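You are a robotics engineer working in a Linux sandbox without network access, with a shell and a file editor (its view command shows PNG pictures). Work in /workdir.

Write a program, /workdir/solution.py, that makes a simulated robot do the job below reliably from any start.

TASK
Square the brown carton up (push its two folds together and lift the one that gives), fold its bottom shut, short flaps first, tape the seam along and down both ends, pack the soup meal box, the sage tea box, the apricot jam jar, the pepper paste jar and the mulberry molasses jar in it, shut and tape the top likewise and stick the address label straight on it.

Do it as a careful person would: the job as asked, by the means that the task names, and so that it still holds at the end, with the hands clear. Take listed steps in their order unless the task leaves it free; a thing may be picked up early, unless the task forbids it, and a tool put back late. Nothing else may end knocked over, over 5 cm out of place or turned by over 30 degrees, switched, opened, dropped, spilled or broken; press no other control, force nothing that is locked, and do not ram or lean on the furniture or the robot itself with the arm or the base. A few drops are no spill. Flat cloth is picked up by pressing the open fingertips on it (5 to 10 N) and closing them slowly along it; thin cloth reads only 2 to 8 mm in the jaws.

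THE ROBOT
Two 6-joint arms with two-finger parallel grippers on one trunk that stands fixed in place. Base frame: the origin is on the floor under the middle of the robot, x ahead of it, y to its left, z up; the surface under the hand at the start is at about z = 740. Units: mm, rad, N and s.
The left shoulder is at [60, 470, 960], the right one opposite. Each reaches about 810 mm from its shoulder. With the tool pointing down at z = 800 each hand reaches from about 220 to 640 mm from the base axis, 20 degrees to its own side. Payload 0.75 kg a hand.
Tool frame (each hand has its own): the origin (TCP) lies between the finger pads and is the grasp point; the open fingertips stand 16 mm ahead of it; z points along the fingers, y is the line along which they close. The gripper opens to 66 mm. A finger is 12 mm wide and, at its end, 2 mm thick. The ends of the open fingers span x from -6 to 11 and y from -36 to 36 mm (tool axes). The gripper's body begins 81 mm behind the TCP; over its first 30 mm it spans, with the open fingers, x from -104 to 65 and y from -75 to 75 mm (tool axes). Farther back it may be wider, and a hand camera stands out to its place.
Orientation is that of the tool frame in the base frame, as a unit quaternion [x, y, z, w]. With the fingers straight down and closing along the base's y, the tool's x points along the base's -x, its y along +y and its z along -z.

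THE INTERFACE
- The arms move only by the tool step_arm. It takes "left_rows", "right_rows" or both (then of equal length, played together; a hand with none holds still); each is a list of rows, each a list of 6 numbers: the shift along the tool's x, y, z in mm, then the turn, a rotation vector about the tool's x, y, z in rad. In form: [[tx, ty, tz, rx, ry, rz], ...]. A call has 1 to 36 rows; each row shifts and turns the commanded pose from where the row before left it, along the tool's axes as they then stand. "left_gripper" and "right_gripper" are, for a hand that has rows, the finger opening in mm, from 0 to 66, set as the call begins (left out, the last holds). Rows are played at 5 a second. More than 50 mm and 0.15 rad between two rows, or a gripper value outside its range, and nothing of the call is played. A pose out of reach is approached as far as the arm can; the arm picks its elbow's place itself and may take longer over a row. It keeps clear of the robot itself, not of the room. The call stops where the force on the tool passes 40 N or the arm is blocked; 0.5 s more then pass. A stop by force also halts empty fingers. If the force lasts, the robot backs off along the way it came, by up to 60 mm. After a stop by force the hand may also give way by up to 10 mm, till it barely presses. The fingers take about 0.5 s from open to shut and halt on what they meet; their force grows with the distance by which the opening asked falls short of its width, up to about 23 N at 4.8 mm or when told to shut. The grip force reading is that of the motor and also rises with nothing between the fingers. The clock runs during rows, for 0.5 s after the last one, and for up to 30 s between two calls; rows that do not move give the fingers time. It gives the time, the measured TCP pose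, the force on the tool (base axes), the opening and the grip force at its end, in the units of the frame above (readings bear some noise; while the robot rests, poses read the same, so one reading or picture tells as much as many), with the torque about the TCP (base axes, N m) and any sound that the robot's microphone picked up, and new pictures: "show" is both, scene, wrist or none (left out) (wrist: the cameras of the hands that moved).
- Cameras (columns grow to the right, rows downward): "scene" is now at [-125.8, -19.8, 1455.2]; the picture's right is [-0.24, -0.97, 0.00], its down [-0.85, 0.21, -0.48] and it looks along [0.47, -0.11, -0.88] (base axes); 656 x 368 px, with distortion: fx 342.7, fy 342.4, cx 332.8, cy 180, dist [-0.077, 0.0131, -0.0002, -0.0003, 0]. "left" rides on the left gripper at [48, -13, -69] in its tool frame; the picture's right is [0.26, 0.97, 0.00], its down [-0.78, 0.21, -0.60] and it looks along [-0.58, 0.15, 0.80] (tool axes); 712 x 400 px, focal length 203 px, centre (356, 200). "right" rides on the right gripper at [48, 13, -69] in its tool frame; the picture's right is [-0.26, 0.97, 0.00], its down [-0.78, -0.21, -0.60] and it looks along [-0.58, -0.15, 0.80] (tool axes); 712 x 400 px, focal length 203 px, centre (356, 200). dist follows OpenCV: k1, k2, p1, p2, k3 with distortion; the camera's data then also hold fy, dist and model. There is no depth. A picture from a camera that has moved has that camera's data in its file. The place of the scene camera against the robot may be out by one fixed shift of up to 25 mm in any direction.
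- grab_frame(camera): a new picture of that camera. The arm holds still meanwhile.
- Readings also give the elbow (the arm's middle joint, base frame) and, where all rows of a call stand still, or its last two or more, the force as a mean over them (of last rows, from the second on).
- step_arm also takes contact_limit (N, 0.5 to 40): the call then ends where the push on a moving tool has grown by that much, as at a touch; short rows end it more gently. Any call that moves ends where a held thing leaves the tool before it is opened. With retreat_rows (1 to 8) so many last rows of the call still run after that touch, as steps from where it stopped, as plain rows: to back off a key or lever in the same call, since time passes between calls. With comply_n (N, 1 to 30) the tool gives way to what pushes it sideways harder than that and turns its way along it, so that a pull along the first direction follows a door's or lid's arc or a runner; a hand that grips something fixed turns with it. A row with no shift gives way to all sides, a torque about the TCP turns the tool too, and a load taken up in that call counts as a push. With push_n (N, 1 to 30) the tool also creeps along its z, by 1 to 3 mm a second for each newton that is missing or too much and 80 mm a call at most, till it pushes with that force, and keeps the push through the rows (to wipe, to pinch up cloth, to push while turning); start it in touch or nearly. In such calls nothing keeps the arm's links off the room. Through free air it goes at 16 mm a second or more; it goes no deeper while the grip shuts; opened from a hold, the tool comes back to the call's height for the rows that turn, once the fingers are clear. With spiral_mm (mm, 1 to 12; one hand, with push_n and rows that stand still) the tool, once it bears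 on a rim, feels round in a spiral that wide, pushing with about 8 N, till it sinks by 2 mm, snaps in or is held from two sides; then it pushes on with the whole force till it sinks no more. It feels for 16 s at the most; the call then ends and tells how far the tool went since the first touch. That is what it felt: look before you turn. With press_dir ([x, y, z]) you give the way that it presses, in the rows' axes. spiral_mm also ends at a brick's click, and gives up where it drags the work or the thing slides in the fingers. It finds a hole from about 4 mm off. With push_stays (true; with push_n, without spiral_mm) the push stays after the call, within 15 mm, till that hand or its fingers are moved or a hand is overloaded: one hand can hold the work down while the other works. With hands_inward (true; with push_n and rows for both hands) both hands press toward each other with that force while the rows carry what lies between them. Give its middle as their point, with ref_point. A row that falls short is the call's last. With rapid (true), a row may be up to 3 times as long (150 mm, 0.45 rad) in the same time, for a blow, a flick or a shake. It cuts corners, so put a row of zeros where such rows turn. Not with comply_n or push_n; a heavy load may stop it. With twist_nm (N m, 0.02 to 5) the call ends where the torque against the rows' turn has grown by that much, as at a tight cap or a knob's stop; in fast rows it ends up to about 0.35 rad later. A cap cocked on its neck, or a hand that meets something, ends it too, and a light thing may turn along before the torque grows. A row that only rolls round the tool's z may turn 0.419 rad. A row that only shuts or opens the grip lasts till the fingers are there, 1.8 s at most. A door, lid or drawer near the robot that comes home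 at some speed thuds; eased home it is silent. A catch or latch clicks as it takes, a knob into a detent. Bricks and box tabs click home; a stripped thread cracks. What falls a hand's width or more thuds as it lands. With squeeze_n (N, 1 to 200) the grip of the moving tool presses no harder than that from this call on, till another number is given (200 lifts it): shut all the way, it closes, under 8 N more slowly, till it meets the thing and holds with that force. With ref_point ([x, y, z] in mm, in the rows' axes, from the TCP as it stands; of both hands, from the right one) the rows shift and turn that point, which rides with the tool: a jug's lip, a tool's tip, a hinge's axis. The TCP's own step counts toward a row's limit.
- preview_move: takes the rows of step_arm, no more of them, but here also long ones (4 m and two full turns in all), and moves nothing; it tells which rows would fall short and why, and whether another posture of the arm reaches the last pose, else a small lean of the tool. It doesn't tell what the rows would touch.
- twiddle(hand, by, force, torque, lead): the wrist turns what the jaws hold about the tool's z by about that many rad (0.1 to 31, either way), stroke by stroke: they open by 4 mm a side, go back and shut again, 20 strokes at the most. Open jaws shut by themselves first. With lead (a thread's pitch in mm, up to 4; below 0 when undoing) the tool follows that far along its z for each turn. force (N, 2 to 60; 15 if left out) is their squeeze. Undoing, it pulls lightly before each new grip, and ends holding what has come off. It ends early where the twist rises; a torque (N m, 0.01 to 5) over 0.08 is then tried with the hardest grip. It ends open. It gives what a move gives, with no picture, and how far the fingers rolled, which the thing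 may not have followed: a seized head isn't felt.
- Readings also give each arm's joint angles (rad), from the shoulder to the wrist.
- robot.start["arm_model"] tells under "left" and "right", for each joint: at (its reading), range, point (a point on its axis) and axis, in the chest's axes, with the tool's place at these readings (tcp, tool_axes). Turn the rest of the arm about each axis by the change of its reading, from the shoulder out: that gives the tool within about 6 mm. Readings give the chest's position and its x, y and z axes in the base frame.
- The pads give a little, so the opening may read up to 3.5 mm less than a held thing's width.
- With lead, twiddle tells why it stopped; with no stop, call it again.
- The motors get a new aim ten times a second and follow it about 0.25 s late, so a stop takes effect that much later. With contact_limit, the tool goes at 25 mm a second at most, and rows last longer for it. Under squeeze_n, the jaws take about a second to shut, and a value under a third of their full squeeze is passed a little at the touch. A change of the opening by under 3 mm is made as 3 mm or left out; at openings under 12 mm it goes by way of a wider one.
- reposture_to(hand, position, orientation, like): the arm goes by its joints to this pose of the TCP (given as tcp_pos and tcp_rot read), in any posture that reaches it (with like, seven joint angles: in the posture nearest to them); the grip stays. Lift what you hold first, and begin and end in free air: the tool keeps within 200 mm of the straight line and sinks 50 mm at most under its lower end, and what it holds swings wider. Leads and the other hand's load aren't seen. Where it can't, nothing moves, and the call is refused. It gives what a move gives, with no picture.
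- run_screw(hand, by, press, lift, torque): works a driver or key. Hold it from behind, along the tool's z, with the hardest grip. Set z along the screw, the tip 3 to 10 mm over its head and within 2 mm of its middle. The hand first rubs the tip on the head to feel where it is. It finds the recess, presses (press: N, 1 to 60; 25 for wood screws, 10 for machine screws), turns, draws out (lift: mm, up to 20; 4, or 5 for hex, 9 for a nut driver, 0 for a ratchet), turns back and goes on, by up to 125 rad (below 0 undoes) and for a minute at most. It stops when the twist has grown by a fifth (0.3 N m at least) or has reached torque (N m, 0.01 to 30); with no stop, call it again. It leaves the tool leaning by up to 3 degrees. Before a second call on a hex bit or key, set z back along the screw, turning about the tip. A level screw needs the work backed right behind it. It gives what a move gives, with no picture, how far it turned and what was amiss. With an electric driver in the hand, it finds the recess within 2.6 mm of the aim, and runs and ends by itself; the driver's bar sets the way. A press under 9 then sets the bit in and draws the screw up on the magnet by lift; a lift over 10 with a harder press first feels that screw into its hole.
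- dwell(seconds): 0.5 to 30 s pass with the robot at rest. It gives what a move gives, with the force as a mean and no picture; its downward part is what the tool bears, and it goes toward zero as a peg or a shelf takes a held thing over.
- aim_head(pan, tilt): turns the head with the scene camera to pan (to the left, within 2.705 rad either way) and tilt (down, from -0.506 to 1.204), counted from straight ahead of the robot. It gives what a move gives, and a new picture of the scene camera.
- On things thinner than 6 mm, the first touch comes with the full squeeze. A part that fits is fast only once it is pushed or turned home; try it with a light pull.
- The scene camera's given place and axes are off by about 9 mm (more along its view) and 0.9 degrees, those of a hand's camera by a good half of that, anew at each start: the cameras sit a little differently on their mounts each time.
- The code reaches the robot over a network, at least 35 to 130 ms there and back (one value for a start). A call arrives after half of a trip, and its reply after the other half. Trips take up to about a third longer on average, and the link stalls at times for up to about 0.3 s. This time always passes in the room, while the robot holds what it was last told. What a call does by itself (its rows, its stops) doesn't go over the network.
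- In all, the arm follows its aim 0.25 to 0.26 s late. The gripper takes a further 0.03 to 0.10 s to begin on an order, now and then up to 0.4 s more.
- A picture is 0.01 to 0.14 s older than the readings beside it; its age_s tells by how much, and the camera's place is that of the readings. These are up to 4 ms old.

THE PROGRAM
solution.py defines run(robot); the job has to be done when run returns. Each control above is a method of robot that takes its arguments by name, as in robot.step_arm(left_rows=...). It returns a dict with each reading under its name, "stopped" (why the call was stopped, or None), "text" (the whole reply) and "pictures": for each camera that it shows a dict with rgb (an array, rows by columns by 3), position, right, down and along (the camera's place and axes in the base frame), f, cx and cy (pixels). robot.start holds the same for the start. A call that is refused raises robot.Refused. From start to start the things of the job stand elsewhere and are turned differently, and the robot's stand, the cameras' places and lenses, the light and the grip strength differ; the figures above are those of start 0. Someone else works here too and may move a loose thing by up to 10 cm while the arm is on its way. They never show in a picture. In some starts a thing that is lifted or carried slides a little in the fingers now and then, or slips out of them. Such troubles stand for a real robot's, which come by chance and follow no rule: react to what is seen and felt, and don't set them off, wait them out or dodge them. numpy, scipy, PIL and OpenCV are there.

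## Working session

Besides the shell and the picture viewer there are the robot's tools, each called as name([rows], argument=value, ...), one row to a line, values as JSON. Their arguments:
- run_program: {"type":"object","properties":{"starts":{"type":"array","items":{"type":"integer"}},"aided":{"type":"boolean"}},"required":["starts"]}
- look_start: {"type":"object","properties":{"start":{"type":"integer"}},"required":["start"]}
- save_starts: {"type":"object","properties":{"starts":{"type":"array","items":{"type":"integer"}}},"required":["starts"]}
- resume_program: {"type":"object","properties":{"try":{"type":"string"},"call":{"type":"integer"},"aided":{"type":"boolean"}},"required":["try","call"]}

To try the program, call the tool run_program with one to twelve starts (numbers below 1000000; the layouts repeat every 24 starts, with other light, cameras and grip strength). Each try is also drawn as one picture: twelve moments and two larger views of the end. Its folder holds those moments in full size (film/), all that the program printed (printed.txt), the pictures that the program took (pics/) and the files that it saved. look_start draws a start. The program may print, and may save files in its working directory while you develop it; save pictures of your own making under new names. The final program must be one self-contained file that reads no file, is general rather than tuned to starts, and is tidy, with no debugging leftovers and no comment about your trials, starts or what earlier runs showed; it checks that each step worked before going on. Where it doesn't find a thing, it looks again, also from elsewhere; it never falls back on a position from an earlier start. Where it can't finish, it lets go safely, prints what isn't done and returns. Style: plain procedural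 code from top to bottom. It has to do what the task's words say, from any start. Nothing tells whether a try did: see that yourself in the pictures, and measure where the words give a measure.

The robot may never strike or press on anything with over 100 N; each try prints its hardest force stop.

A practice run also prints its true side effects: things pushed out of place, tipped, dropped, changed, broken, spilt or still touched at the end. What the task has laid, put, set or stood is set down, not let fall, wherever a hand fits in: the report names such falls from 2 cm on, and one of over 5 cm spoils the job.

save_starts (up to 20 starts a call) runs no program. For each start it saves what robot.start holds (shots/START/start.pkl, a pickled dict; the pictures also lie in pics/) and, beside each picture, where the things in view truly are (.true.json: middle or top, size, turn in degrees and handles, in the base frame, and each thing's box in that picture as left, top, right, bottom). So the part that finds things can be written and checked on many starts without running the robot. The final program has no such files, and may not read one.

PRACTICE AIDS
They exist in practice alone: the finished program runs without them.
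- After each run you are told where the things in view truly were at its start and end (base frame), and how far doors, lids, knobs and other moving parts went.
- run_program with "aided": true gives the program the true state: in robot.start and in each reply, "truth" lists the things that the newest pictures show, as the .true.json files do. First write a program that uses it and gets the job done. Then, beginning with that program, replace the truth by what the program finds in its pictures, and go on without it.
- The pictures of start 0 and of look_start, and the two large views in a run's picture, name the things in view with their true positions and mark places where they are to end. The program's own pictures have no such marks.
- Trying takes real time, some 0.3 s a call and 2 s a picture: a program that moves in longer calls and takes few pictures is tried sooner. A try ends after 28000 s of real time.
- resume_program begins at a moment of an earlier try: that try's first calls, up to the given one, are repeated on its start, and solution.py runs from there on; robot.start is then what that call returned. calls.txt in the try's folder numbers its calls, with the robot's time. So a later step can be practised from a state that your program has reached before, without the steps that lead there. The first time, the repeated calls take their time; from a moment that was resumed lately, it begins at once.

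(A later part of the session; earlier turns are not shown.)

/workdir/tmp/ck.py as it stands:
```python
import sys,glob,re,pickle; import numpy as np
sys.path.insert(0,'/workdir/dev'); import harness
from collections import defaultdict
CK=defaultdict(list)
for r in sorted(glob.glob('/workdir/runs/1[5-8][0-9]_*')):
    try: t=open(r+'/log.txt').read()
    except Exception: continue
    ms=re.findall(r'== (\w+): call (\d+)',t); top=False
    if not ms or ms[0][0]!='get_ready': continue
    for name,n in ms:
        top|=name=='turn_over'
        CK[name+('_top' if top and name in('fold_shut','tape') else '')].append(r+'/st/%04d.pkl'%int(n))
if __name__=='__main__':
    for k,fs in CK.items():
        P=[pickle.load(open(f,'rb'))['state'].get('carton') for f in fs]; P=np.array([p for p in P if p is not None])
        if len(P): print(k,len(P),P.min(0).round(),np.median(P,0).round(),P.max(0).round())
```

```bash
cd /workdir && cat src/g_tape.py src/z_run.py src/d_carton.py
```

```text
# ---------------------------------------------------------------- taping

def gun_aim(rim, along, height, lean, across=0, give=0, force=(0, 0)):
    """The right hand's aim that has the roller at a place by the seam, pushing to the right and up with a force.

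    along counts from the carton's middle to the right, and the handle leans that way. Under load the gun
    leans by up to 8 degrees more or less than the hand: that is give.
    """
    frame, (middle, axes) = rot_z(state.carton[2]), gun_seat(*state.gun)
    turned = rot_x(-give)
    roller = turned @ (middle + axes @ ROLLER)
    tool = frame @ rot_x(lean) @ rot_y(90) @ (turned @ axes).T
    pose = tip_at(placed(vec(state.seam_ahead + across, -along, rim + height), *state.carton), tool, roller)
    if lean < 20 and not reachable('right', [raised(pose, 5)], room=0):
        return gun_aim(rim, along, height, lean + 1, across, give, force)
    return pressing('right', pose, frame @ vec(0, -force[0], force[1]), roller)


def hold_pose(rim, angle=90, off=6, radius=30):
    """The left hand's pose with its fingertips on the near flap."""
    left = np.clip(np.linalg.norm(state.carton[:2] - shoulder('left')[:2]) - 695, 45, 75)
    return flap_aim('left', rim, NEAR, angle, radius, facing(-38, 50), off, shift=(0, left, 0), tip=(0, 20, 16))


def hold_shut(rim, angle):
    """Press the near flap down from this angle with the left hand, which also keeps the carton in place."""
    travel('left', backed(hold_pose(rim, angle, 25), 70))
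    set_grip('left', 40)
    go('left', hold_pose(rim, angle, 25), step=15)
    hold = hold_pose(rim)
    go('left', [pressing('left', hold_pose(rim, a), vec(0, 0, -2)) for a in np.linspace(angle, 90, 5)]
       + [pressing('left', hold, vec(0, 0, -18))], step=5)
    return hold


def lift_off(hold):
    go('left', [raised(hold, 10), backed(raised(hold, 25), 70)], step=15)
    park('left')


def lead_gun(rim, hold, *stages, step=6):
    """Move the gun while the left hand, at hold, presses the carton down and bears the push on its ends."""
    pushes = [stage[5][0] if len(stage) > 5 else 0 for stage in stages]
    holds = [pressing('left', hold, rot_z(state.carton[2]) @ vec(0, 0.7 * push, -18)) for push in pushes]
    state.sounds = ''
    move_gun([gun_aim(rim, *stage) for stage in stages], holds, step=step, turn=0.04)
    return state.sounds


def line_up(rim, hold, far, *stages):
    """Take the gun through free air, and see where it then hangs by the carton, whose far flap has this angle."""
    lead_gun(rim, hold, *stages, step=12)
    measure_gun(placed(carton_faces(rim, (90, 90, far, 90), SHUT if rim == TOP_RIM else OPEN, 0), *state.carton))


def tape_seam(rim):
    """Roll the tape up the left end, along the seam and down the right end, and cut it there."""
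    _, angles = locate_carton(rim, FOLDED)
    hold = hold_shut(rim, angles[NEAR])
    locate_carton(rim, vec(90, 90, angles[FAR], 90))
    lead_gun(rim, hold, (150, 110, 30, 25), (-100, 100, 35, 25), (-150, 70, 35, 10), (-150, 0, 22), step=22)
    for across, push in ((-3, 5.5), (-9, 7), (3, 7)):
        line_up(rim, hold, angles[FAR], (-142, -42, 11))
        if 'rip' in lead_gun(rim, hold, (-138, -42, 10, across), *[(-125, -42, 8, across, 6, (push, 0))] * 4,
                             (-125, -4, 12, across, 6, (5.5, 0)), (-138, 0, 16, across, 2)):
            break
    line_up(rim, hold, angles[FAR], (-134, 35, 22, 10), (-130, 76, 26, 22))
    lead_gun(rim, hold, (-98, 76, 26, 22), *((-98, 14 + 76 * cos(a), 26, 76 - 76 * sin(a)) for a in (52, 65, 78, 90)))
    lead_gun(rim, hold, (-98, 15, 26, -2, 5, (0, -7)))
    lead_gun(rim, hold, (0, 15, 26, -4, 6, (1.5, -7)), (104, 15, 44, -7, 6, (1.5, -7)))
    middle = hold_pose(rim, radius=90, off=9)
    go('left', [raised(hold, 12), raised(middle, 12), middle], step=8)
    hold, depth = middle, -50 if rim == BOTTOM_RIM else -46
    lead_gun(rim, hold, (104, 15, 44, -7, 6, (0, -7)))
    lead_gun(rim, hold, (108, 20, 48, -7, 2), (142, 14, 55, -7))
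    for across in (-7, -13, -1):
        line_up(rim, hold, 90, (142, -13, 55))
        if 'rip' in lead_gun(rim, hold, (138, -13, 55, across), *[(125, -13, 55, across, -6, (-5.5, 0))] * 2,
                             *((125, height, 55, across, -6, (-7, 0)) for height in (-35, depth))):
            break
        lead_gun(rim, hold, (142, depth, 55))
    for lean in (47, 42, 38, 34, 30, 26):
        if lead_gun(rim, hold, (125, depth, lean, across, -6, (-6, 0))).strip().endswith('snap'):
            break
    lead_gun(rim, hold, (150, depth, lean, across, -3), (200, 80, 25), step=15)
    lift_off(hold)


def end_view(hand, rim):
    """A picture of the end wall on a hand's side."""
    s = SIDE[hand]
    target = placed(vec(0, 113 * s, rim - 30), *state.carton)
    poses = [looking(hand, target + vec(x, y * s, z), target, vec(0, -s, 1))
             for z in (110, 150, 200) for y in (150, 120) for x in (-30, -70)]
    travel(hand, next((pose for pose in poses if reachable(hand, [pose]) and clearance(hull(pose)) > 15), poses[-1]))
    set_grip(hand, 66)
    view = look(hand)
    park(hand)
    return view


def is_taped(rim):
    """Whether the cameras see tape all along the seam and down both ends."""
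    def covers(view, start, end):
        line = np.linspace(start, end, int(np.linalg.norm(vec(*start) - end) / 5) + 1)
        spots = placed(np.array([line + vec(x, 0, 0) for x in (-10, 0, 10)]), *state.carton)
        taped = shows(colours(view, project(view, spots)), TAPE).any(0)
        note('      taped', ''.join('.#'[int(t)] for t in taped))
        return np.convolve(taped, np.ones(3), 'valid').all()

    locate_carton(rim, SHUT)
    return covers(look(), (0, -110, rim + 4), (0, 110, rim + 4)) and all(
        covers(end_view(hand, rim), (0, 114 * s, rim - 3), (0, 114 * s, rim - 58)) for hand, s in SIDE.items())


def tape(rim):
    """Tape the carton's upper end and lay the gun back."""
    taped = False
    for _ in range(6):
        try:
            straighten_carton(rim, FOLDED)
            take_gun()
            if not taped:
                tape_seam(rim)
            put_gun_back()
            if is_taped(rim):
                return straighten_carton(rim, FOLDED)
            taped = False
        except Dropped:
            retrieve_gun(rim)
            taped = is_taped(rim)
    raise Trouble('the tape does not stick')


# ---------------------------------------------------------------- the job

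def start_up(robot):
    state.robot, state.reply, state.places, state.gains = robot, robot.start, {}, {}
    state.sounds = ''
    state.things = {'unknown': block((450, 0), 0, (250, 900), TABLE + 80), 'stand': block((100, 0), 0, (100, 700), 835)}
    state.errors = {'scene': np.zeros(7), 'left': np.zeros(12), 'right': np.zeros(12)}
    state.aim, state.order, state.senses, state.trim, state.load = {}, {}, {}, {}, {}
    for hand in SIDE:
        state.aim[hand], state.order[hand], state.load[hand] = pose_now(hand), pose_reading(hand), NO_LOAD
        state.senses[hand], state.trim[hand] = np.zeros(6), np.zeros(6)


def get_ready():
    park('left', 'right')
    call('aim_head', pan=-0.25, tilt=0.93)


def stand_bottom_up():
    stand_up(BOTTOM_RIM, max(345, state.table_front + 92), -198)


def stand_top_up():
    stand_up(TOP_RIM, np.clip(state.table_front + 90, 348, 366), PACKING_Y)


def let_go():
    """Put down what the hands hold and take them clear."""
    for hand in SIDE:
        with contextlib.suppress(Trouble, state.robot.Refused):
            if state.load[hand][0] == GUN_WEIGHT:
                go(hand, raised(pose_now(hand), np.clip(1150 - pose_now(hand)[0][2], 0, 120)), step=15)
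                put_gun_back()
        with contextlib.suppress(Trouble, state.robot.Refused):
            if state.load[hand][0]:
                go(hand, raised(pose_now(hand), TABLE + 20 - pose_now(hand)[0][2]), step=5, contact_limit=8)
        state.load[hand] = NO_LOAD
        call('step_arm', **{hand + '_rows': [[0] * 6] * 3 + [[0, 0, -20, 0, 0, 0]] * 4, hand + '_gripper': 66})


# What a step is there for, the step, and its arguments.
JOB = [
    ('find the things', get_ready), ('find the things', calibrate), ('find the things', survey),
    ('make room for the carton', clear_goods),
    ('square the carton up', square_up), ('square the carton up', stand_bottom_up),
    ('fold the bottom shut', fold_shut, BOTTOM_RIM), ('tape the bottom', tape, BOTTOM_RIM),
    ('turn the carton over', turn_over), ('turn the carton over', stand_top_up), ('spread the top flaps', spread_flaps),
    *((f'pack the {name}', pack, name) for name in GOODS),
    ('shut the top', slide_carton, ['left'], TOP_RIM, -180, SPREAD), ('shut the top', fold_shut, TOP_RIM),
    ('tape the top', tape, TOP_RIM), ('stick the label on', stick_label)]


def run(robot):
    start_up(robot)
    for done, (_, step, *arguments) in enumerate(JOB):
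        try:
            step(*arguments)
        except Exception as trouble:  # whatever it is, the hands must let go safely
            let_go()
            print(f'Stopped: {trouble}. Not done:', ', '.join(dict.fromkeys(aim for aim, *_ in JOB[done:])) + '.')
            return
    print('The carton is taped at both ends, packed and labelled.')


# ---------------------------------------------------------------- seeing the open carton

BOTTOM_RIM, TOP_RIM = TABLE + 177, TABLE + 101  # the long flaps' hinges when that end is up
OPEN, SHUT = vec(0, 0, 0, 0), vec(90, 90, 90, 90)  # angles of the near, left, far and right flap
LYING = None


def carton_faces(rim, upper, lower, skew):
    """The standing carton with these flap angles at its ends or, with no rim, the carton on its side."""
    ring = np.array([(x * cos(skew), y + x * sin(skew), 0) for x, y in ((-78, -113), (-78, 113), (78, 113), (78, -113))])
    faces = []
    for k, (a, b) in enumerate(zip(ring, np.roll(ring, -1, 0))):
        along, hinge = unit(b - a), vec(0, 0, 47 if k % 2 else 50.5)
        faces.append((a - hinge, b - hinge, b + hinge, a + hinge))
        for sign, angle in ((1, upper[k]), (-1, lower[k])):
            flap = 77 * (sin(angle) * np.cross(along, vec(0, 0, 1)) + vec(0, 0, sign * cos(angle)))
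            c, d = a + 4 * along + sign * hinge, b - 4 * along + sign * hinge
            faces.append((c, d, d + flap, c + flap))
    if rim is LYING:
        return np.array(faces) @ rot_y(-90).T + vec(0, 78 * sin(skew), TABLE + 78.5 * cos(skew))
    return np.array(faces) + vec(0, 0, rim - 50.5)


def match_carton(view, faces, guess):
    """Roughly where near guess these faces best cover cardboard and leave the table free."""
    rgb = view.shot.rgb
    worth = np.float32(shows(rgb, CARD) | shows(rgb, TAPE)) - np.float32(shows(rgb, GREEN))
    middle, best = vec(*guess[:2], faces[..., 2].mean()), (-np.inf, guess)
    for turn in range(-30, 31, 10):
        cover = np.float32(silhouette(view, placed(faces, *guess[:2], guess[2] + turn)))
        score = cv2.matchTemplate(np.pad(worth, 70), cover, cv2.TM_CCORR) / np.sqrt(cover.sum()) - 0.05 * abs(turn)
        shift = vec(*np.unravel_index(score.argmax(), score.shape))[::-1] - 70
        if score.max() > best[0]:
            best = score.max(), vec(*on_level(view, project(view, middle) + shift, middle[2])[:2], guess[2] + turn)
    return best[1]


def note_carton(top, spread=0):
    state.things['carton'] = block(state.carton, state.carton[2], (80 + spread, 115 + spread), top)


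def locate_carton(rim, upper=OPEN, lower=None, loose=3):
    """Measure the carton's place; tells its skew and the angles of its upper flaps, which may be loose degrees off."""
    def model(figures):
        return [(view, placed(carton_faces(rim, figures[4:], lower, figures[3]), *figures[:3]), CARD_IN_ANY_LIGHT)]

    lower = (SHUT if rim == TOP_RIM else OPEN) if lower is None else lower
    for view in views_from_elsewhere():
        guess = match_carton(view, carton_faces(rim, upper, lower, 0), state.carton)
        figures, share = max((fit(model, (*guess, 0, *upper), (15, 15, 8, 15 if rim is LYING else 3, *[loose] * 4), reaches)
                              for reaches in ((16, 9, 5, 3), (7, 5, 3))), key=lambda result: result[1])
        note('      share %.2f' % share)
        if share > (0.5 if view.shot.name == 'scene' else 0.75):
            state.carton = figures[:3]
            faces = carton_faces(rim, figures[4:], lower, figures[3]).reshape(-1, 3)
            low, high = faces.min(0), faces.max(0)
            state.things['carton'] = block(placed((low + high) / 2, *state.carton), figures[2], (high - low)[:2] / 2, high[2])
            return figures[3], figures[4:]
    raise Trouble('the carton is not as it should be')
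```

```bash
cd /workdir && cat src/b_see.py; cat tmp/fzr.py; cat tmp/drop2.py; cat dev/harness.py
```

```text
# ---------------------------------------------------------------- cameras

TABLE_COLOUR = vec(120, 145, 110)
EDGE_LOSS = 0.5  # pixels by which a thing's colour ends inside its shaded edge


def camera(shot):
    """A picture with its camera's true place, by the calibration in force."""
    if shot.name == 'scene':
        errors = state.errors['scene']
        position, axes, zoom = shot.position + errors[:3], matrix_of(errors[3:6]) @ shot.axes, 1 + errors[6]
    else:
        errors = state.errors[shot.name]
        read, true = forward(shot.name, shot.joints), forward(shot.name, shot.joints + errors[:6])
        position = true[0] + true[1] @ (read[1].T @ (shot.position - read[0]) + errors[6:9])
        axes, zoom = true[1] @ matrix_of(errors[9:]) @ read[1].T @ shot.axes, 1
    return SimpleNamespace(shot=shot, position=position, axes=axes, focal=shot.focal * zoom)


def look(name='scene'):
    """Take a picture, with its colours brought to a standard light."""
    if name != 'scene':
        call('dwell', seconds=0.5)
    data = call('grab_frame', camera=name)['pictures'][name]
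    view = camera(SimpleNamespace(
        name=name, rgb=cv2.GaussianBlur(np.float32(data['rgb']), (0, 0), 0.7),
        joints=None if name == 'scene' else joint_readings(name),
        position=vec(*data['position']), axes=np.column_stack([data['right'], data['down'], data['along']]),
        focal=vec(data['f'], data.get('fy', data['f'])), centre=vec(data['cx'], data['cy']),
        lens=data.get('dist', (0, 0))[:2]))
    if name not in state.gains:
        state.gains[name] = np.float32(TABLE_COLOUR / table_colour(view))
    view.shot.rgb *= state.gains[name]
    restore_red(view.shot.rgb)
    return view


def restore_red(rgb):
    """Strong light burns the red out of pale things: give it back to what is much brighter than the table round it."""
    table, total = np.float32(shows(rgb, GREEN)), rgb.sum(-1)
    weight, light = (cv2.GaussianBlur(layer, (0, 0), 30) for layer in (table * total ** 2, table * total ** 3))
    glare = np.clip((total * (weight + 1) / (light + 400) - 1.17) / 0.08, 0, 1)
    rgb[..., 0] += glare * np.maximum(rgb[..., 1] - rgb[..., 0], 0)


def table_colour(view):
    spots = np.stack(np.meshgrid(range(300, 620, 8), range(-650, 330, 8), [TABLE]), -1)[:, :, 0]
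    rgb = colours(view, project(view, spots)).reshape(-1, 3)
    rgb = rgb[rgb[:, 1] > 0.55 * np.percentile(rgb[:, 1], 90)]
    green = rgb[:, 1] / (rgb[:, 0] + 1)
    return np.median(rgb[green > np.percentile(green, 90) - 0.1], axis=0)


def bulge(view, flat):
    square = np.minimum((flat ** 2).sum(-1, keepdims=True), 3)
    return 1 + square * (view.shot.lens[0] + square * view.shot.lens[1])


def project(view, points):
    local = (points - view.position) @ view.axes
    flat = local[..., :2] / np.maximum(local[..., 2:], 5)
    return flat * bulge(view, flat) * view.focal + view.shot.centre


def on_level(view, pixels, height):
    """Where the rays through these pixels meet a level plane."""
    flat = seen = (pixels - view.shot.centre) / view.focal
    for _ in range(8):
        flat = seen / bulge(view, flat)
    rays = flat @ view.axes[:, :2].T + view.axes[:, 2]
    return view.position + rays * (height - view.position[2]) / np.minimum(rays[..., 2:], -1e-3)


def colours(view, pixels):
    """The colours at a two-dimensional array of pixels; black outside the picture."""
    return cv2.remap(view.shot.rgb, np.float32(pixels - 0.5), None, cv2.INTER_LINEAR)


def looking(hand, eye, target, up):
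    """The pose that has a hand's camera at eye and shows the target beyond the fingertips."""
    s = SIDE[hand]
    along = unit(vec(-0.38, 0.10 * s, 0.92))
    right = unit(np.cross(vec(-0.78, 0.21 * s, -0.60), along))
    ahead = unit(target - eye)
    across = unit(np.cross(up, ahead))
    axes = np.column_stack([across, np.cross(ahead, across), ahead]) @ np.vstack([right, np.cross(along, right), along])
    return eye - axes @ vec(48, -13 * s, -69), axes


# ---------------------------------------------------------------- finding things

def paint(red=(-1, 1), blue=(-1, 1), bright=(0, 9999), contrast=(1, 1, 1)):
    """A class of colours, and the blend of channels in which it stands out from the table."""
    return SimpleNamespace(low=vec(red[0], blue[0], bright[0]), high=vec(red[1], blue[1], bright[1]),
                           contrast=vec(*contrast))


CARD = paint((0.015, 0.10), (-0.175, -0.06), (130, 700), (1, -0.83, 0))
CARD_IN_ANY_LIGHT = paint((0, 0.16), (-0.22, -0.06), (80, 900), (1, -0.83, 0))
PALE = paint((-0.06, 0.035), (-0.125, 0.05), (200, 9999))
GOLD = paint((0, 0.10), (-0.4, -0.18), contrast=(1, 0, -1.1))
RED = paint((0.21, 1), contrast=(1, -0.83, 0))
TAPE = paint((0.09, 0.2), (-0.4, -0.12), contrast=(1, -0.83, 0))
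CREAM = paint((-0.03, 0.025), (-0.125, -0.055), (280, 9999), (1, -0.83, 0))
SAGE = paint((-0.12, -0.02), (-0.4, -0.125), contrast=(0, 0.76, -1))
WHITE = paint((-0.045, 0.02), (-0.075, 0.05), (470, 9999))
PAPER = paint((-0.05, 0.03), (-0.06, 0.05), (430, 9999))
BLACK = paint((-0.05, 0.04), (-0.05, 0.08), (0, 330))
GREEN = paint((-0.1, -0.045), (-0.125, -0.05), (200, 700))


def shows(rgb, colour):
    total = rgb.sum(-1)
    tint = np.stack([(rgb[..., 0] - rgb[..., 1]) / (total + 20), (rgb[..., 2] - rgb[..., 1]) / (total + 20), total], -1)
    return ((tint >= colour.low) & (tint <= colour.high)).all(-1)


def plan(view, height, middle=(450, -130), reach=(300, 680)):
    """The picture as a map of a level plane, 2 mm to a cell: the cells' places and their colours."""
    x, y = (np.arange(m - r, m + r + 1, 2) for m, r in zip(middle, reach))
    places = np.stack(np.meshgrid(x, y, [height], indexing='ij'), -1)[:, :, 0]
    return places, colours(view, project(view, places))


def best_place(places, worth, size, yaws):
    """Where an oblong covers the most worth and has the least around it: (x, y, yaw) and the score."""
    radius = int(np.hypot(*size) / 4) + 6
    cells = 2.0 * np.stack(np.mgrid[-radius:radius + 1, -radius:radius + 1], -1)
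    best = None, -np.inf
    for yaw in yaws:
        outside = (np.abs(cells @ rot_z(yaw)[:2, :2]) - vec(*size) / 2).max(-1)
        core, rim = outside < 0, (outside > 2) & (outside < 10)
        kernel = np.float32(core / core.sum() - 0.5 * rim / rim.sum())
        score = cv2.filter2D(np.float32(worth), -1, kernel, borderType=cv2.BORDER_CONSTANT)
        cell = np.unravel_index(score.argmax(), score.shape)
        if score[cell] > best[1]:
            best = vec(*places[cell][:2], yaw), score[cell]
    return best


def oblong(x, y, z):
    """A level face from the spans of x and y."""
    return np.array([(x[0], y[0], z), (x[1], y[0], z), (x[1], y[1], z), (x[0], y[1], z)], float)


def prism(base, height):
    """The faces of an upright solid over a convex ring of points."""
    up, ring = vec(0, 0, height), np.vstack([base, base[:1]])
    sides = [(a, b, b + up, a + up) for a, b in itertools.pairwise(ring)]
    return np.array(sides + [ring[[0, k, k + 1, k + 2]] + up for k in range(1, len(base) - 1, 2)])


def circle(radius, z):
    return np.array([(radius * cos(a), radius * sin(a), z) for a in range(0, 360, 20)])


def placed(faces, x, y, yaw=0):
    return faces @ rot_z(yaw).T + vec(x, y, 0)


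def silhouette(view, faces, scale=1):
    cover = np.zeros(scale * np.array(view.shot.rgb.shape[:2]), np.uint8)
    for face in project(view, faces):
        cv2.fillConvexPoly(cover, np.int32(np.clip(scale * face, -20000, 20000)), 1)
    return cover


def outline(view, faces):
    """Points on the outline that these faces have in a picture, as blends of their corners."""
    corners, cover = faces.reshape(-1, 3), silhouette(view, faces, 4)
    blends, ways = [], []
    for a in range(len(corners)):
        b = a + 1 if a % 4 < 3 else a - 3
        count = max(1, int(np.linalg.norm(corners[b] - corners[a]) / 8))
        for part in (np.arange(count) + 0.5) / count:
            blends.append(np.bincount([a, b], [1 - part, part], len(corners)))
            ways.append(corners[b] - corners[a])
    blends = np.array(blends)
    points = blends @ corners
    pixels = project(view, points)
    normals = unit(project(view, points + 0.01 * np.array(ways)) - pixels + 1e-9)[:, ::-1] * vec(1, -1)
    sides = np.float32(4 * (pixels[:, None] + 0.6 * np.stack([normals, -normals], 1)))
    covered = np.int8(cv2.remap(cover, sides, None, cv2.INTER_NEAREST))
    outward = covered[:, 1] - covered[:, 0]
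    keep = (outward != 0) & ((points - view.position) @ view.axes[:, 2] > 30)
    return blends[keep], pixels[keep], (normals * outward[:, None])[keep]


def find_edges(view, faces, colour, reach):
    """Look across an outline for where the thing's colour ends; what the robot hides is left out."""
    blends, pixels, outward = outline(view, faces)
    if not len(pixels):
        return SimpleNamespace(blends=blends, pixels=pixels, outward=outward, in_sight=0)
    steps = np.arange(-reach - 3, reach + 4)
    grid = pixels[:, None] + outward[:, None] * steps[:, None]
    rgb = np.mean([colours(view, grid + k * outward[:, None, ::-1] * vec(1, -1)) for k in (-1, 0, 1)], 0)
    level, inside, hidden = rgb @ colour.contrast, shows(rgb, colour), shows(rgb, BLACK) & (colour is not PAPER)
    drop = level[:, 2:-4] - level[:, 4:-2]
    within, beyond = inside[:, :-6] | inside[:, 1:-5], ~(inside | hidden)[:, 6:]
    score = drop * within * beyond * (1 - 0.3 * np.abs(steps[3:-3]) / reach)
    rows, best = np.arange(len(pixels)), np.clip(score.argmax(1), 1, 2 * reach - 1)
    before, peak, after = (drop[rows, best + k] for k in (-1, 0, 1))
    offset = best - reach + np.clip(0.5 * (before - after) / np.minimum(before - 2 * peak + after, -1e-3), -1, 1)
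    found = score[rows, best] > 4
    return SimpleNamespace(blends=blends[found], pixels=(pixels + outward * (offset[:, None] + EDGE_LOSS))[found],
                           outward=outward[found], in_sight=(found | ~hidden.any(1)).sum())


def fit(model, guess, spread, reaches):
    """Adjust a model's figures till its outlines lie on the pictures' edges.

    model(figures) gives a list of (view, faces, colour); spread tells how far each figure may be from
    its guess. The result is the figures and the share of the outlines in sight that lies on an edge.
    """
    figures, spread = vec(*guess), vec(*spread)
    for reach in reaches:
        edges = [find_edges(*part, reach) for part in model(figures)]

        def misses(trial):
            return np.concatenate([((project(view, edge.blends @ faces.reshape(-1, 3)) - edge.pixels) * edge.outward).sum(1)
                                   for (view, faces, _), edge in zip(model(trial), edges)])

        for _ in range(2):
            miss = misses(figures)
            slopes = np.array([misses(figures + 1e-3 * step) - miss for step in np.diag(spread)]) * 1e3
            weighted = slopes / (1 + (4 * miss / reach) ** 2) / max(1, 0.2 * reach) ** 2
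            figures = figures - spread * np.linalg.solve(weighted @ slopes.T + np.eye(len(spread)),
                                                         weighted @ miss + (figures - guess) / spread)
    return figures, (np.abs(misses(figures)) < 0.6 * reach).sum() / max(12, sum(edge.in_sight for edge in edges))
import sys,random; sys.path.insert(0,'/workdir/dev'); sys.path.insert(0,'/workdir/tmp')
from dry import *
from ck import CK
from collections import Counter
def stows():
    for n in GOODS:
        p=m.pick_up('left',n,[packing_pitch(n)])
        if p is not None: m.stow(n,p)
        state.load['left']=NO_LOAD; m.park('left'); del state.things[n]
def seam(rim):
    def f():
        m.take_gun(); state.gun=vec(rnd.uniform(-10,8),rnd.uniform(-3,25),rnd.uniform(10,24)); state.seam_ahead=rnd.uniform(-8,8); log.append(state.gun.round())
        m.tape_seam(rim); m.put_gun_back(); m.end_view('left',rim); m.end_view('right',rim)
    return f
def both(rim):
    def f():
        state.carton_line=state.carton[0]; state.carton=state.carton+vec(rnd.uniform(-30,40),rnd.uniform(-30,90),rnd.uniform(-15,15)); log.append(state.carton.round()); m.slide_carton(SIDE,rim,-188,FOLDED)
    return f
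T={'stand_b':('square_up',m.stand_bottom_up),'fold_b':('stand_bottom_up',lambda:m.fold_shut(BOTTOM_RIM)),'tape_b':('fold_shut',seam(BOTTOM_RIM)),'both_b':('fold_shut',both(BOTTOM_RIM)),
 'turn':('tape',m.turn_over),'stand_t':('turn_over',m.stand_top_up),'spread':('stand_top_up',m.spread_flaps),'stow':('spread_flaps',stows),
 'slide':('spread_flaps',lambda:m.slide_carton(['left'],TOP_RIM,-180,SPREAD)),'aside':('spread_flaps',lambda:(m.draw_carton_aside(),m.slide_carton(['right'],TOP_RIM,-26,SPREAD))),
 'fold_t':('slide_carton',lambda:m.fold_shut(TOP_RIM)),'tape_t':('fold_shut_top',seam(TOP_RIM)),'both_t':('fold_shut_top',both(TOP_RIM)),'label':('tape_top',m.stick_label)}
N=int(sys.argv[1])
for name in sys.argv[2:] or T:
    key,f=T[name]; bad=[]
    for seed in range(N):
        rnd=random.Random(seed); log=[]; ck=rnd.choice(CK[key])
        def loc(rim,upper=OPEN,*a,**k): return 0,upper+np.array([rnd.uniform(-6,6) for _ in range(4)])
        start(ck,close_look=lambda h,n:state.places[n].copy(),is_holding=lambda *a:True,locate_carton=loc,measure_gun=lambda *a:True,find_gun=lambda v:state.places['tape gun'],
              find_label=lambda v:state.places['label'],fit=lambda mm,g,*a:(vec(*g),1),opening=lambda h:{'stand_b':5,'stand_t':5,'tape_b':20,'tape_t':20}.get(name,0))
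        state.carton=state.carton+vec(rnd.uniform(-12,12),rnd.uniform(-14,14),rnd.uniform(-4,4))+(vec(-5,0,3) if name=='spread' else 0); c=state.carton.round()
        try: f()
        except Exception as e:
            w=[x for x in traceback.extract_tb(e.__traceback__) if '/src/' in x.filename and 'a_base' not in x.filename]
            bad.append('   %s %s %s %s %s'%(ck.split('/')[3],c,log,str(e)[-22:],[(x.name,x.lineno) for x in w][-2:]))
    print(name,len(bad),'of',N,flush=True); print('\n'.join(bad[:4]),end='\n' if bad else '',flush=True)
import sys; sys.path.insert(0,'/workdir/dev')
from harness import *
R=RIM
KS=KLIST
def gs():
    t=T('red tape gun'); return 'gun truly %s yaw %d tilt %d'%(vec(*t['handles'][0]),t['yaw'],t['tilt'])
_l=m.locate_fallen_gun
def l(v):
    r=_l(v); say('  seen',r[0].round(),round(wrap(r[1])),round(r[2]),r[3],gs(),'carton',state.carton.round()); return r
m.locate_fallen_gun=l
_lead=m.lead_gun; D.k=0
def lead(rim,hold,*stages,**k):
    D.k+=1; r=_lead(rim,hold,*stages,**k)
    if KS and D.k==KS[0]:
        KS.pop(0); D.k=0; say('release after',stages[-1],'call',D.n); set_grip('right',66); set_grip('right',0); checkpoint('dropped'); raise Dropped('test')
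    return r
m.lead_gun=lead
_s=m.tape_seam
def ts(rim): D.k=0; _s(rim)
m.tape_seam=ts
def once():
    try: take_gun(); tape_seam(R); put_gun_back()
    except Dropped: retrieve_gun(R); straighten_carton(R); say('  recovered',state.carton.round())
def run(robot):
    begin(robot); state.gun_home=state.places['tape gun']; state.carton_line=max(345, state.table_front + 92)
    steps(*[once]*len(KS)); say(*D.marks); look()
"""development only: loads src/*.py as one module, logs, checkpoints"""
import sys,glob,os,pickle,json,types,time,traceback,re
import numpy as np, cv2
np.set_printoptions(precision=1,suppress=True,linewidth=220)
def build():
    s=''.join(open(f).read() for f in sorted(glob.glob('/workdir/src/*.py')))
    return re.sub(r'(?m)^ *note\(.*\n','',s.replace('; peek()',''))
m=types.ModuleType('main'); sys.modules['main']=m
for f in sorted(glob.glob('/workdir/src/*.py')): exec(compile(open(f).read(),f,'exec'),m.__dict__)
from main import *
D=types.SimpleNamespace(marks=[],n=0,truth={},fresh=[],verbose=False,log=None)
def T(n): return D.truth[n]
def C(n): return vec(*D.truth[n]['centre'])
def tsum():
    out=[]
    for t in D.fresh:
        n=t['name'].replace('brown carton','C')
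        if 'moves' in t:
            if abs(t['now'])>1.5: out.append(n[2:].replace('bottom flap','B').replace('top flap','T').replace(' ','').replace('wall','W').replace('front','f').replace('back','b').replace('left','l').replace('right','r')+'%d'%t['now'])
        elif n=='C': out.append('C%s y%d t%d'%([int(x) for x in t['centre']],t['yaw'],t['tilt']))
    return ' '.join(sorted(out))
def say(*a):
    print(*a); D.log.write(' '.join(map(str,a))+'\n')
def note(*a): D.log.write(' '.join(map(str,a))+'\n')
class Proxy:
    def __init__(s,r): s.r=r; s.start=r.start; s.Refused=r.Refused
    def __getattr__(s,name):
        def f(**k):
            who=[x.name for x in traceback.extract_stack()[:-1] if '/src/' in x.filename and x.name not in('call','move','go','<lambda>')]
            D.n+=1
            try: r=getattr(s.r,name)(**k)
            except s.r.Refused as e: D.n-=1; note('#%d REFUSED'%D.n,who,str(e)[:200]); raise
            if r.get('truth') is not None and r.get('pictures'):
                D.fresh=r['truth']; D.truth.update({t['name']:t for t in r['truth']})
            rd=r if 'time_s' in r else state.reply
            for c,p in (r.get('pictures') or {}).items():
                cv2.imwrite(f'im/{D.n:03d}{c[0]}.png',p['rgb'][:,:,::-1])
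                pickle.dump(dict(data={a:b for a,b in p.items() if a!='rgb'},read={a:b for a,b in rd.items() if a not in('pictures','truth','arm_model')},truth=r.get('truth'),known=dict(D.truth),errors=state.errors,things=state.things,gains=state.gains),open(f'im/{D.n:03d}{c[0]}.pkl','wb'))
            line='#%d %s'%(D.n,'.'.join(who[-2:]) or name)
            for h in SIDE:
                if h+'_rows' in k or k.get('hand')==h:
                    p=forward(h,np.delete(rd[h+'_joint angles'],2)+state.errors[h][:6])[0]
                    line+=' %s%s F%s w%.0f'%(h[0],p.round().astype(int),np.round(rd[h+'_ft_force']).astype(int),rd[h+'_gripper_width'])
            line+=''.join(' '+l for l in r['text'].split('\n') if l.startswith('heard'))
            if r.get('stopped'): line+=' STOP '+str(r['stopped'])[:70]
            if r.get('pictures'): line+=' '+tsum()
            odd=r.get('stopped') and 'as much as was asked' not in r['text']
            (say if odd or (D.verbose and name!='dwell') else note)(line)
            return r
        return f
def checkpoint(name):
    d={k:v for k,v in vars(state).items() if k not in('robot','reply')}
    pickle.dump(dict(state=d,n=D.n,truth=D.truth,t=state.reply['time_s'],q=np.r_[joint_readings('left'),joint_readings('right')]),open('st/%04d.pkl'%D.n,'wb'))
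    note('== %s: call %d'%(name,D.n)); D.marks.append('%s %d'%(name,D.n))
def START(robot): return os.path.basename(os.getcwd()).split('_')[-1]
def begin(robot,verbose=False):
    os.makedirs('im',exist_ok=True); os.makedirs('st',exist_ok=True); D.log=open('log.txt','w',buffering=1); D.verbose=verbose
    m.start_up(Proxy(robot)); D.n=0
    D.truth={t['name']:t for t in robot.start.get('truth') or []}
    if robot.start['time_s']>0:
        q=np.r_[joint_readings('left'),joint_readings('right')]
        for f in sorted(glob.glob('/workdir/runs/*/st/*.pkl'),reverse=True):
            if int(f.split('/')[3][:3])<79: continue
            s=pickle.load(open(f,'rb'))
            if abs(s['t']-robot.start['time_s'])<4 and ('_'+START(robot)+'/') in f and np.abs(s['q']-q).max()<0.06 and s.get('start',START(robot))==START(robot):
                vars(state).update(s['state']); D.n=s['n']; D.truth=s['truth']
                L=[l.split() for l in open(f.split('/st/')[0]+'/calls.txt') if l[0].isdigit()]
                D.n=int(min(L,key=lambda l:abs(float(l[1])-robot.start['time_s'])+0.001*abs(int(l[0])-s['n']))[0]); return
        raise SystemExit('no checkpoint %s %s %s'%(robot.start['time_s'],q.round(2).tolist(),os.getcwd()))
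def steps(*fs):
    for f in fs:
        f,*a=f if isinstance(f,tuple) else (f,)
        t=time.process_time()
        try: f(*a)
        except Exception as e:
            say('FAILED',f.__name__,repr(e),[(x.name,x.lineno) for x in traceback.extract_tb(e.__traceback__)][1:]); checkpoint('failed'); look(); return False
        checkpoint(f.__name__)
    return True
def away():
    state.robot.r.aim_head(pan=2.6,tilt=-0.4)
def load(f):
    """offline: a saved picture as a view"""
    d=pickle.load(open(f[:-4]+'.pkl','rb')); name={'s':'scene','l':'left','r':'right'}[f[-5]]
    class R:
        def grab_frame(s,camera): return dict(d['read'],pictures={name:dict(d['data'],rgb=cv2.imread(f)[:,:,::-1])})
        def dwell(s,**k): return d['read']
    state.sounds=''; state.robot=R(); state.reply=d['read']; state.errors=d['errors']; state.things=d['things']; D.truth=d['known']; D.fresh=d['truth'] or []
    if d.get('gains'): state.gains=dict(d['gains'])
    elif getattr(D,'dir',None)!=os.path.dirname(f): state.gains={}
    D.dir=os.path.dirname(f)
    return look(name)
def bgr(v): return np.uint8(np.clip(v.shot.rgb[:,:,::-1],0,255)).copy()
def sheet(ims,cols,scale=1,name='/workdir/tmp/m.png'):
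    ims=[cv2.resize(i,None,fx=scale,fy=scale,interpolation=cv2.INTER_AREA if scale<1 else cv2.INTER_CUBIC) for i in ims]
    H,Wd=max(i.shape[0] for i in ims),max(i.shape[1] for i in ims); ims=[np.pad(i,((0,H-i.shape[0]),(0,Wd-i.shape[1]),(0,0))) for i in ims]
    ims+=[ims[0]*0]*(-len(ims)%cols); cv2.imwrite(name,np.vstack([np.hstack(ims[i:i+cols]) for i in range(0,len(ims),cols)]))
def dots(im,v,P,col=(0,255,255),s=1):
    for u in project(v,np.reshape(P,(-1,3)))*s:
        if 0<=u[0]<im.shape[1] and 0<=u[1]<im.shape[0]: im[int(u[1]),int(u[0])]=col
def pics(run,pat='*'): return sorted(glob.glob('/workdir/runs/%s/im/%s.png'%(run,pat)))
def terr():
    """errors of the noted places against the truth"""
    out=[]
    for n,p in state.places.items():
        k={'flat carton':'brown carton','tape gun':'red tape gun','label':'address label'}.get(n,n)
        if k not in D.truth: continue
        t=T(k); c=vec(*(t['handles'][0] if 'gun' in k else t['centre'])); e=p[:2]-c[:2]
        a=wrap(p[2]-t['yaw']-(90 if n in('flat carton','label') else 0),180)
        out.append('%s(%.0f,%.0f%s)'%(n[:4],*e,'' if 'jar' in n else ',%.0f'%a))
    return ' '.join(out)

_move=m.move
def _logged(ways,*a,**k):
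    r=_move(ways,*a,**k)
    note('      lag',*[(pose_now(h)[0]-state.aim[h][0]).round().astype(int) for h in ways])
    if getattr(D,'trace',None): D.trace(ways)
    return r
m.move=move=_logged

def cerr():
    """the noted carton place against the truth"""
    F={t['name'][13:]:t for t in D.fresh if t['name'].startswith('brown carton ')}
    if 'inside' in F and D.truth['brown carton'] in D.fresh:
        t=D.truth['brown carton']; c=vec(*(F['inside']['top'] if t['tilt']>45 else t['centre']))
        return 'cerr %s'%np.round([*(state.carton[:2]-c[:2]),wrap(state.carton[2]-t['yaw']-90,180)],1)
    return 'cerr ?'
_locate=m.locate_carton
def _loc(*a,**k):
    r=_locate(*a,**k); note('      carton',state.carton.round(),'skew %.0f'%r[0],r[1].round(),cerr()); return r
m.locate_carton=locate_carton=_loc

def gun_truth():
    """gun frame at the handle's middle, in the tool, from the truth"""
    t=T('red tape gun'); p,R=pose_now('right')
    hc=R.T@(vec(*t['handles'][0])-p); d=unit(R.T@(vec(*t['centre'])-vec(*t['handles'][0])))
    y=vec(0,1,0); z=unit(np.cross(d,y)); n=np.cross(z,d); a=np.arctan2(17,90.7)
    x=d*np.cos(a)-n*np.sin(a); G=np.column_stack([x,np.cross(z,x),z])
    return hc,G
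def gun_say():
    if not any(t['name']=='red tape gun' for t in D.fresh): return 'no gun'
    h,G=gun_truth(); return 'gun %s pitch %.1f give %.1f roller %s'%(h.round(1),np.degrees(np.arctan2(G[0,0],G[2,0])),np.degrees(np.arcsin(G[1,0])),(h+G@ROLLER).round())

def true_carton():
    F={t['name'][13:]:t for t in D.truth.values() if t['name'].startswith('brown carton ')}
    t=T('brown carton'); yaw=wrap(t['yaw']+90,180); c=vec(*t['centre'][:2],0)
    return vec(*(c+np.sign(state.carton[0]-c[0])*rot_z(yaw)@vec(77,0,0))[:2],yaw)
def gun_trace(rim,both=False):
    def f(ways):
        if len(ways)<2: return
        heard=[l for l in state.reply['text'].split('\n') if l.startswith('heard')]; w=opening('right'); rp=state.reply
        look(); fr=D.fresh
        out='#%d %s'%(D.n,' '.join(heard)[7:])
        if any(t['name']=='red tape gun' for t in D.fresh):
            c=true_carton(); h,G=gun_truth(); p,R=pose_now('right'); Z=rot_z(c[2]); o=Z.T@(p+R@(h+G@ROLLER)-vec(*c[:2],rim)); a=(Z.T@R@G)[:,0]
            gs=gun_seat(*state.gun); e=Z.T@(p+R@(gs[0]+gs[1]@ROLLER)-vec(*state.carton[:2],rim)); e[0]-=state.seam_ahead
            out+=' u%.0f z%.0f x%.0f (thinks %.0f) lean%.0f tilt%.0f give%.0f pitch%.0f'%(-o[1],o[2],o[0],e[0],np.degrees(np.arctan2(a[1],-a[2])),np.degrees(np.arcsin(a[0])),-np.degrees(np.arcsin(G[1,0])),np.degrees(np.arctan2(G[0,0],G[2,0])))
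        say(out,' '.join(x for x in tsum().split() if x[:2] in('bB','bT')))
        if both: look('right')
    D.trace=f

m.note=note
m.peek=lambda: look() if D.truth and getattr(D,'peek',True) else None
def FROM(name='get_ready',to=None):
    J=[tuple(j[1:]) for j in m.JOB]; names=[f[0].__name__+''.join('_%s'%str(a)[:4] for a in f[1:2]) for f in J]
    return J[names.index(name):names.index(to)+1 if to else None]
def adopt(robot,f,n):
    """begin from a moment with no checkpoint, with the state of checkpoint f"""
    os.makedirs('im',exist_ok=True); os.makedirs('st',exist_ok=True); D.log=open('log.txt','w',buffering=1)
    m.start_up(Proxy(robot)); s=pickle.load(open(f,'rb')); vars(state).update(s['state']); D.n=n; D.truth=s['truth']
    for h in SIDE: state.aim[h]=pose_now(h); state.order[h]=forward(h,order_for(h,joints_now(h),0))
```

```bash
cd /workdir && cat tmp/raw.py; ls -t tmp | head -20; ls runs | tail -20; ls runs/185_start107/pics | tr '\n' ' '; cat runs/185_start107/printed.txt; grep -n "SPREAD\s*=\|FOLDED\s*=" src/*.py; cat tmp/ck.py
```

```text
import sys; sys.path.insert(0,'/workdir/dev')
from harness import *
D.log=sys.stdout
def raw(run,k):
    name=k.split('_')[1]; d=json.load(open(f'/workdir/runs/{run}/pics/{k}.json')); rd={}
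    d['rgb']=cv2.imread(f'/workdir/runs/{run}/pics/{k}.png')[:,:,::-1]
    if name!='scene':
        s=SIDE[name]; A=np.column_stack([d['right'],d['down'],d['along']])
        M=Rotation.from_matrix(np.column_stack([(0.26*s,0.97,0),(-0.78,0.21*s,-0.60),(-0.58,0.15*s,0.80)])).as_matrix()
        R=Rotation.from_matrix(A@M.T).as_matrix(); p=vec(*d['position'])-R@vec(48,-13*s,-69)
        q=inverse(name,(p,R)); rd={name+'_joint angles':np.insert(q,2,0),name+'_gripper_width':20}
    class Rb:
        def grab_frame(s,camera): return dict(rd,time_s=0,text='',pictures={name:d})
        def dwell(s,**k): return dict(rd,time_s=0,text='')
    state.sounds=''; state.robot=Rb(); state.reply=rd
    if getattr(D,'run',None)!=run:
        D.run=run; state.gains={}; state.errors={'scene':np.zeros(7),'left':np.zeros(12),'right':np.zeros(12)}; state.load={}
        if name=='right': raw(run,sorted(f for f in os.listdir(f'/workdir/runs/{run}/pics') if f.endswith('right.png'))[1][:-4]); return raw(run,k)
    return look(name)
t1.py
fz1.txt
fz0.txt
fzr.py
ck.py
m.png
raw.py
mont.py
fzq.py
solution_v5.py
sv.py
solution_v4.py
solution_v3.py
lb.py
fzp.py
fz.py
fzrun
d_goods_before.py
tedge.py
gfit.py
181_start69
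181_start70
181_start71
182_start64
183_start64
184_start64
185_start100
185_start101
185_start102
185_start103
185_start104
185_start105
185_start106
185_start107
185_start96
185_start97
185_start98
185_start99
186_start107
187_start103
000_left.json 000_left.png 000_right.json 000_right.png 000_scene.json 000_scene.png 003_scene.json 003_scene.png 004_scene.json 004_scene.png 007_left.json 007_left.png 011_left.json 011_left.png 015_left.json 015_left.png 018_left.json 018_left.png 022_left.json 022_left.png 025_left.json 025_left.png 029_left.json 029_left.png 034_right.json 034_right.png 037_right.json 037_right.png 041_right.json 041_right.png 045_right.json 045_right.png 048_right.json 048_right.png 052_right.json 052_right.png 055_right.json 055_right.png 058_scene.json 058_scene.png 062_left.json 062_left.png 077_scene.json 077_scene.png 082_left.json 082_left.png 097_scene.json 097_scene.png 101_left.json 101_left.png 111_scene.json 111_scene.png 113_scene.json 113_scene.png 117_left.json 117_left.png 133_scene.json 133_scene.png 136_scene.json 136_scene.png 153_scene.json 153_scene.png 179_scene.json 179_scene.png 190_scene.json 190_scene.png 228_scene.json 228_scene.png 229_scene.json 229_scene.png 233_right.json 233_right.png 243_right.json 243_right.png 244_scene.json 244_scene.png 249_scene.json 249_scene.png 253_right.json 253_right.png 257_right.json 257_right.png 269_right.json 269_right.png 276_scene.json 276_scene.png 277_scene.json 277_scene.png 280_right.json 280_right.png 283_right.json 283_right.png 286_right.json 286_right.png 289_right.json 289_right.png 293_left.json 293_left.png 296_left.json 296_left.png 323_scene.json 323_scene.png 324_scene.json 324_scene.png 327_right.json 327_right.png 330_right.json 330_right.png 333_right.json 333_right.png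 336_right.json 336_right.png 340_left.json 340_left.png 343_left.json 343_left.png 345_scene.json 345_scene.png 346_scene.json 346_scene.png 350_left.json 350_left.png 355_right.json 355_right.png 357_scene.json 357_scene.png 361_right.json 361_right.png 371_right.json 371_right.png 372_scene.json 372_scene.png 377_scene.json 377_scene.png 381_right.json 381_right.png 385_right.json 385_right.png 396_right.json 396_right.png 405_right.json 405_right.png 413_scene.json 413_scene.png 414_scene.json 414_scene.png 418_left.json 418_left.png 423_right.json 423_right.png 425_scene.json 425_scene.png 426_scene.json 426_scene.png 439_scene.json 439_scene.png 449_scene.json 449_scene.png 466_scene.json 466_scene.png 470_left.json 470_left.png 483_scene.json 483_scene.png 484_scene.json 484_scene.png 485_scene.json 485_scene.png 489_left.json 489_left.png 502_scene.json 502_scene.png 503_scene.json 503_scene.png 504_scene.json 504_scene.png 508_left.json 508_left.png 520_scene.json 520_scene.png 521_scene.json 521_scene.png 522_scene.json 522_scene.png 526_left.json 526_left.png 538_scene.json 538_scene.png 539_scene.json 539_scene.png 540_scene.json 540_scene.png 544_left.json 544_left.png 559_scene.json 559_scene.png 560_scene.json 560_scene.png 561_scene.json 561_scene.png 568_scene.json 568_scene.png 569_scene.json 569_scene.png 580_scene.json 580_scene.png 614_scene.json 614_scene.png 615_scene.json 615_scene.png 619_right.json 619_right.png 628_right.json 628_right.png 629_scene.json 629_scene.png 634_scene.json 634_scene.png 638_right.json 638_right.png 642_right.json 642_right.png 652_right.json 652_right.png 662_right.json 662_right.png 670_right.json 670_right.png Stopped: the tape gun has run into something. Not done: tape the top, stick the label on.
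src/f_close.py:6:SPREAD, FOLDED = vec(-55, -55, -55, -55), vec(52, 88, 52, 88)
import sys,glob,re,pickle; import numpy as np
sys.path.insert(0,'/workdir/dev'); import harness
from collections import defaultdict
CK=defaultdict(list)
for r in sorted(glob.glob('/workdir/runs/1[5-8][0-9]_*')):
    try: t=open(r+'/log.txt').read()
    except Exception: continue
    ms=re.findall(r'== (\w+): call (\d+)',t); top=False
    if not ms or ms[0][0]!='get_ready': continue
    for name,n in ms:
        top|=name=='turn_over'
        CK[name+('_top' if top and name in('fold_shut','tape') else '')].append(r+'/st/%04d.pkl'%int(n))
if __name__=='__main__':
    for k,fs in CK.items():
        P=[pickle.load(open(f,'rb'))['state'].get('carton') for f in fs]; P=np.array([p for p in P if p is not None])
        if len(P): print(k,len(P),P.min(0).round(),np.median(P,0).round(),P.max(0).round())
```

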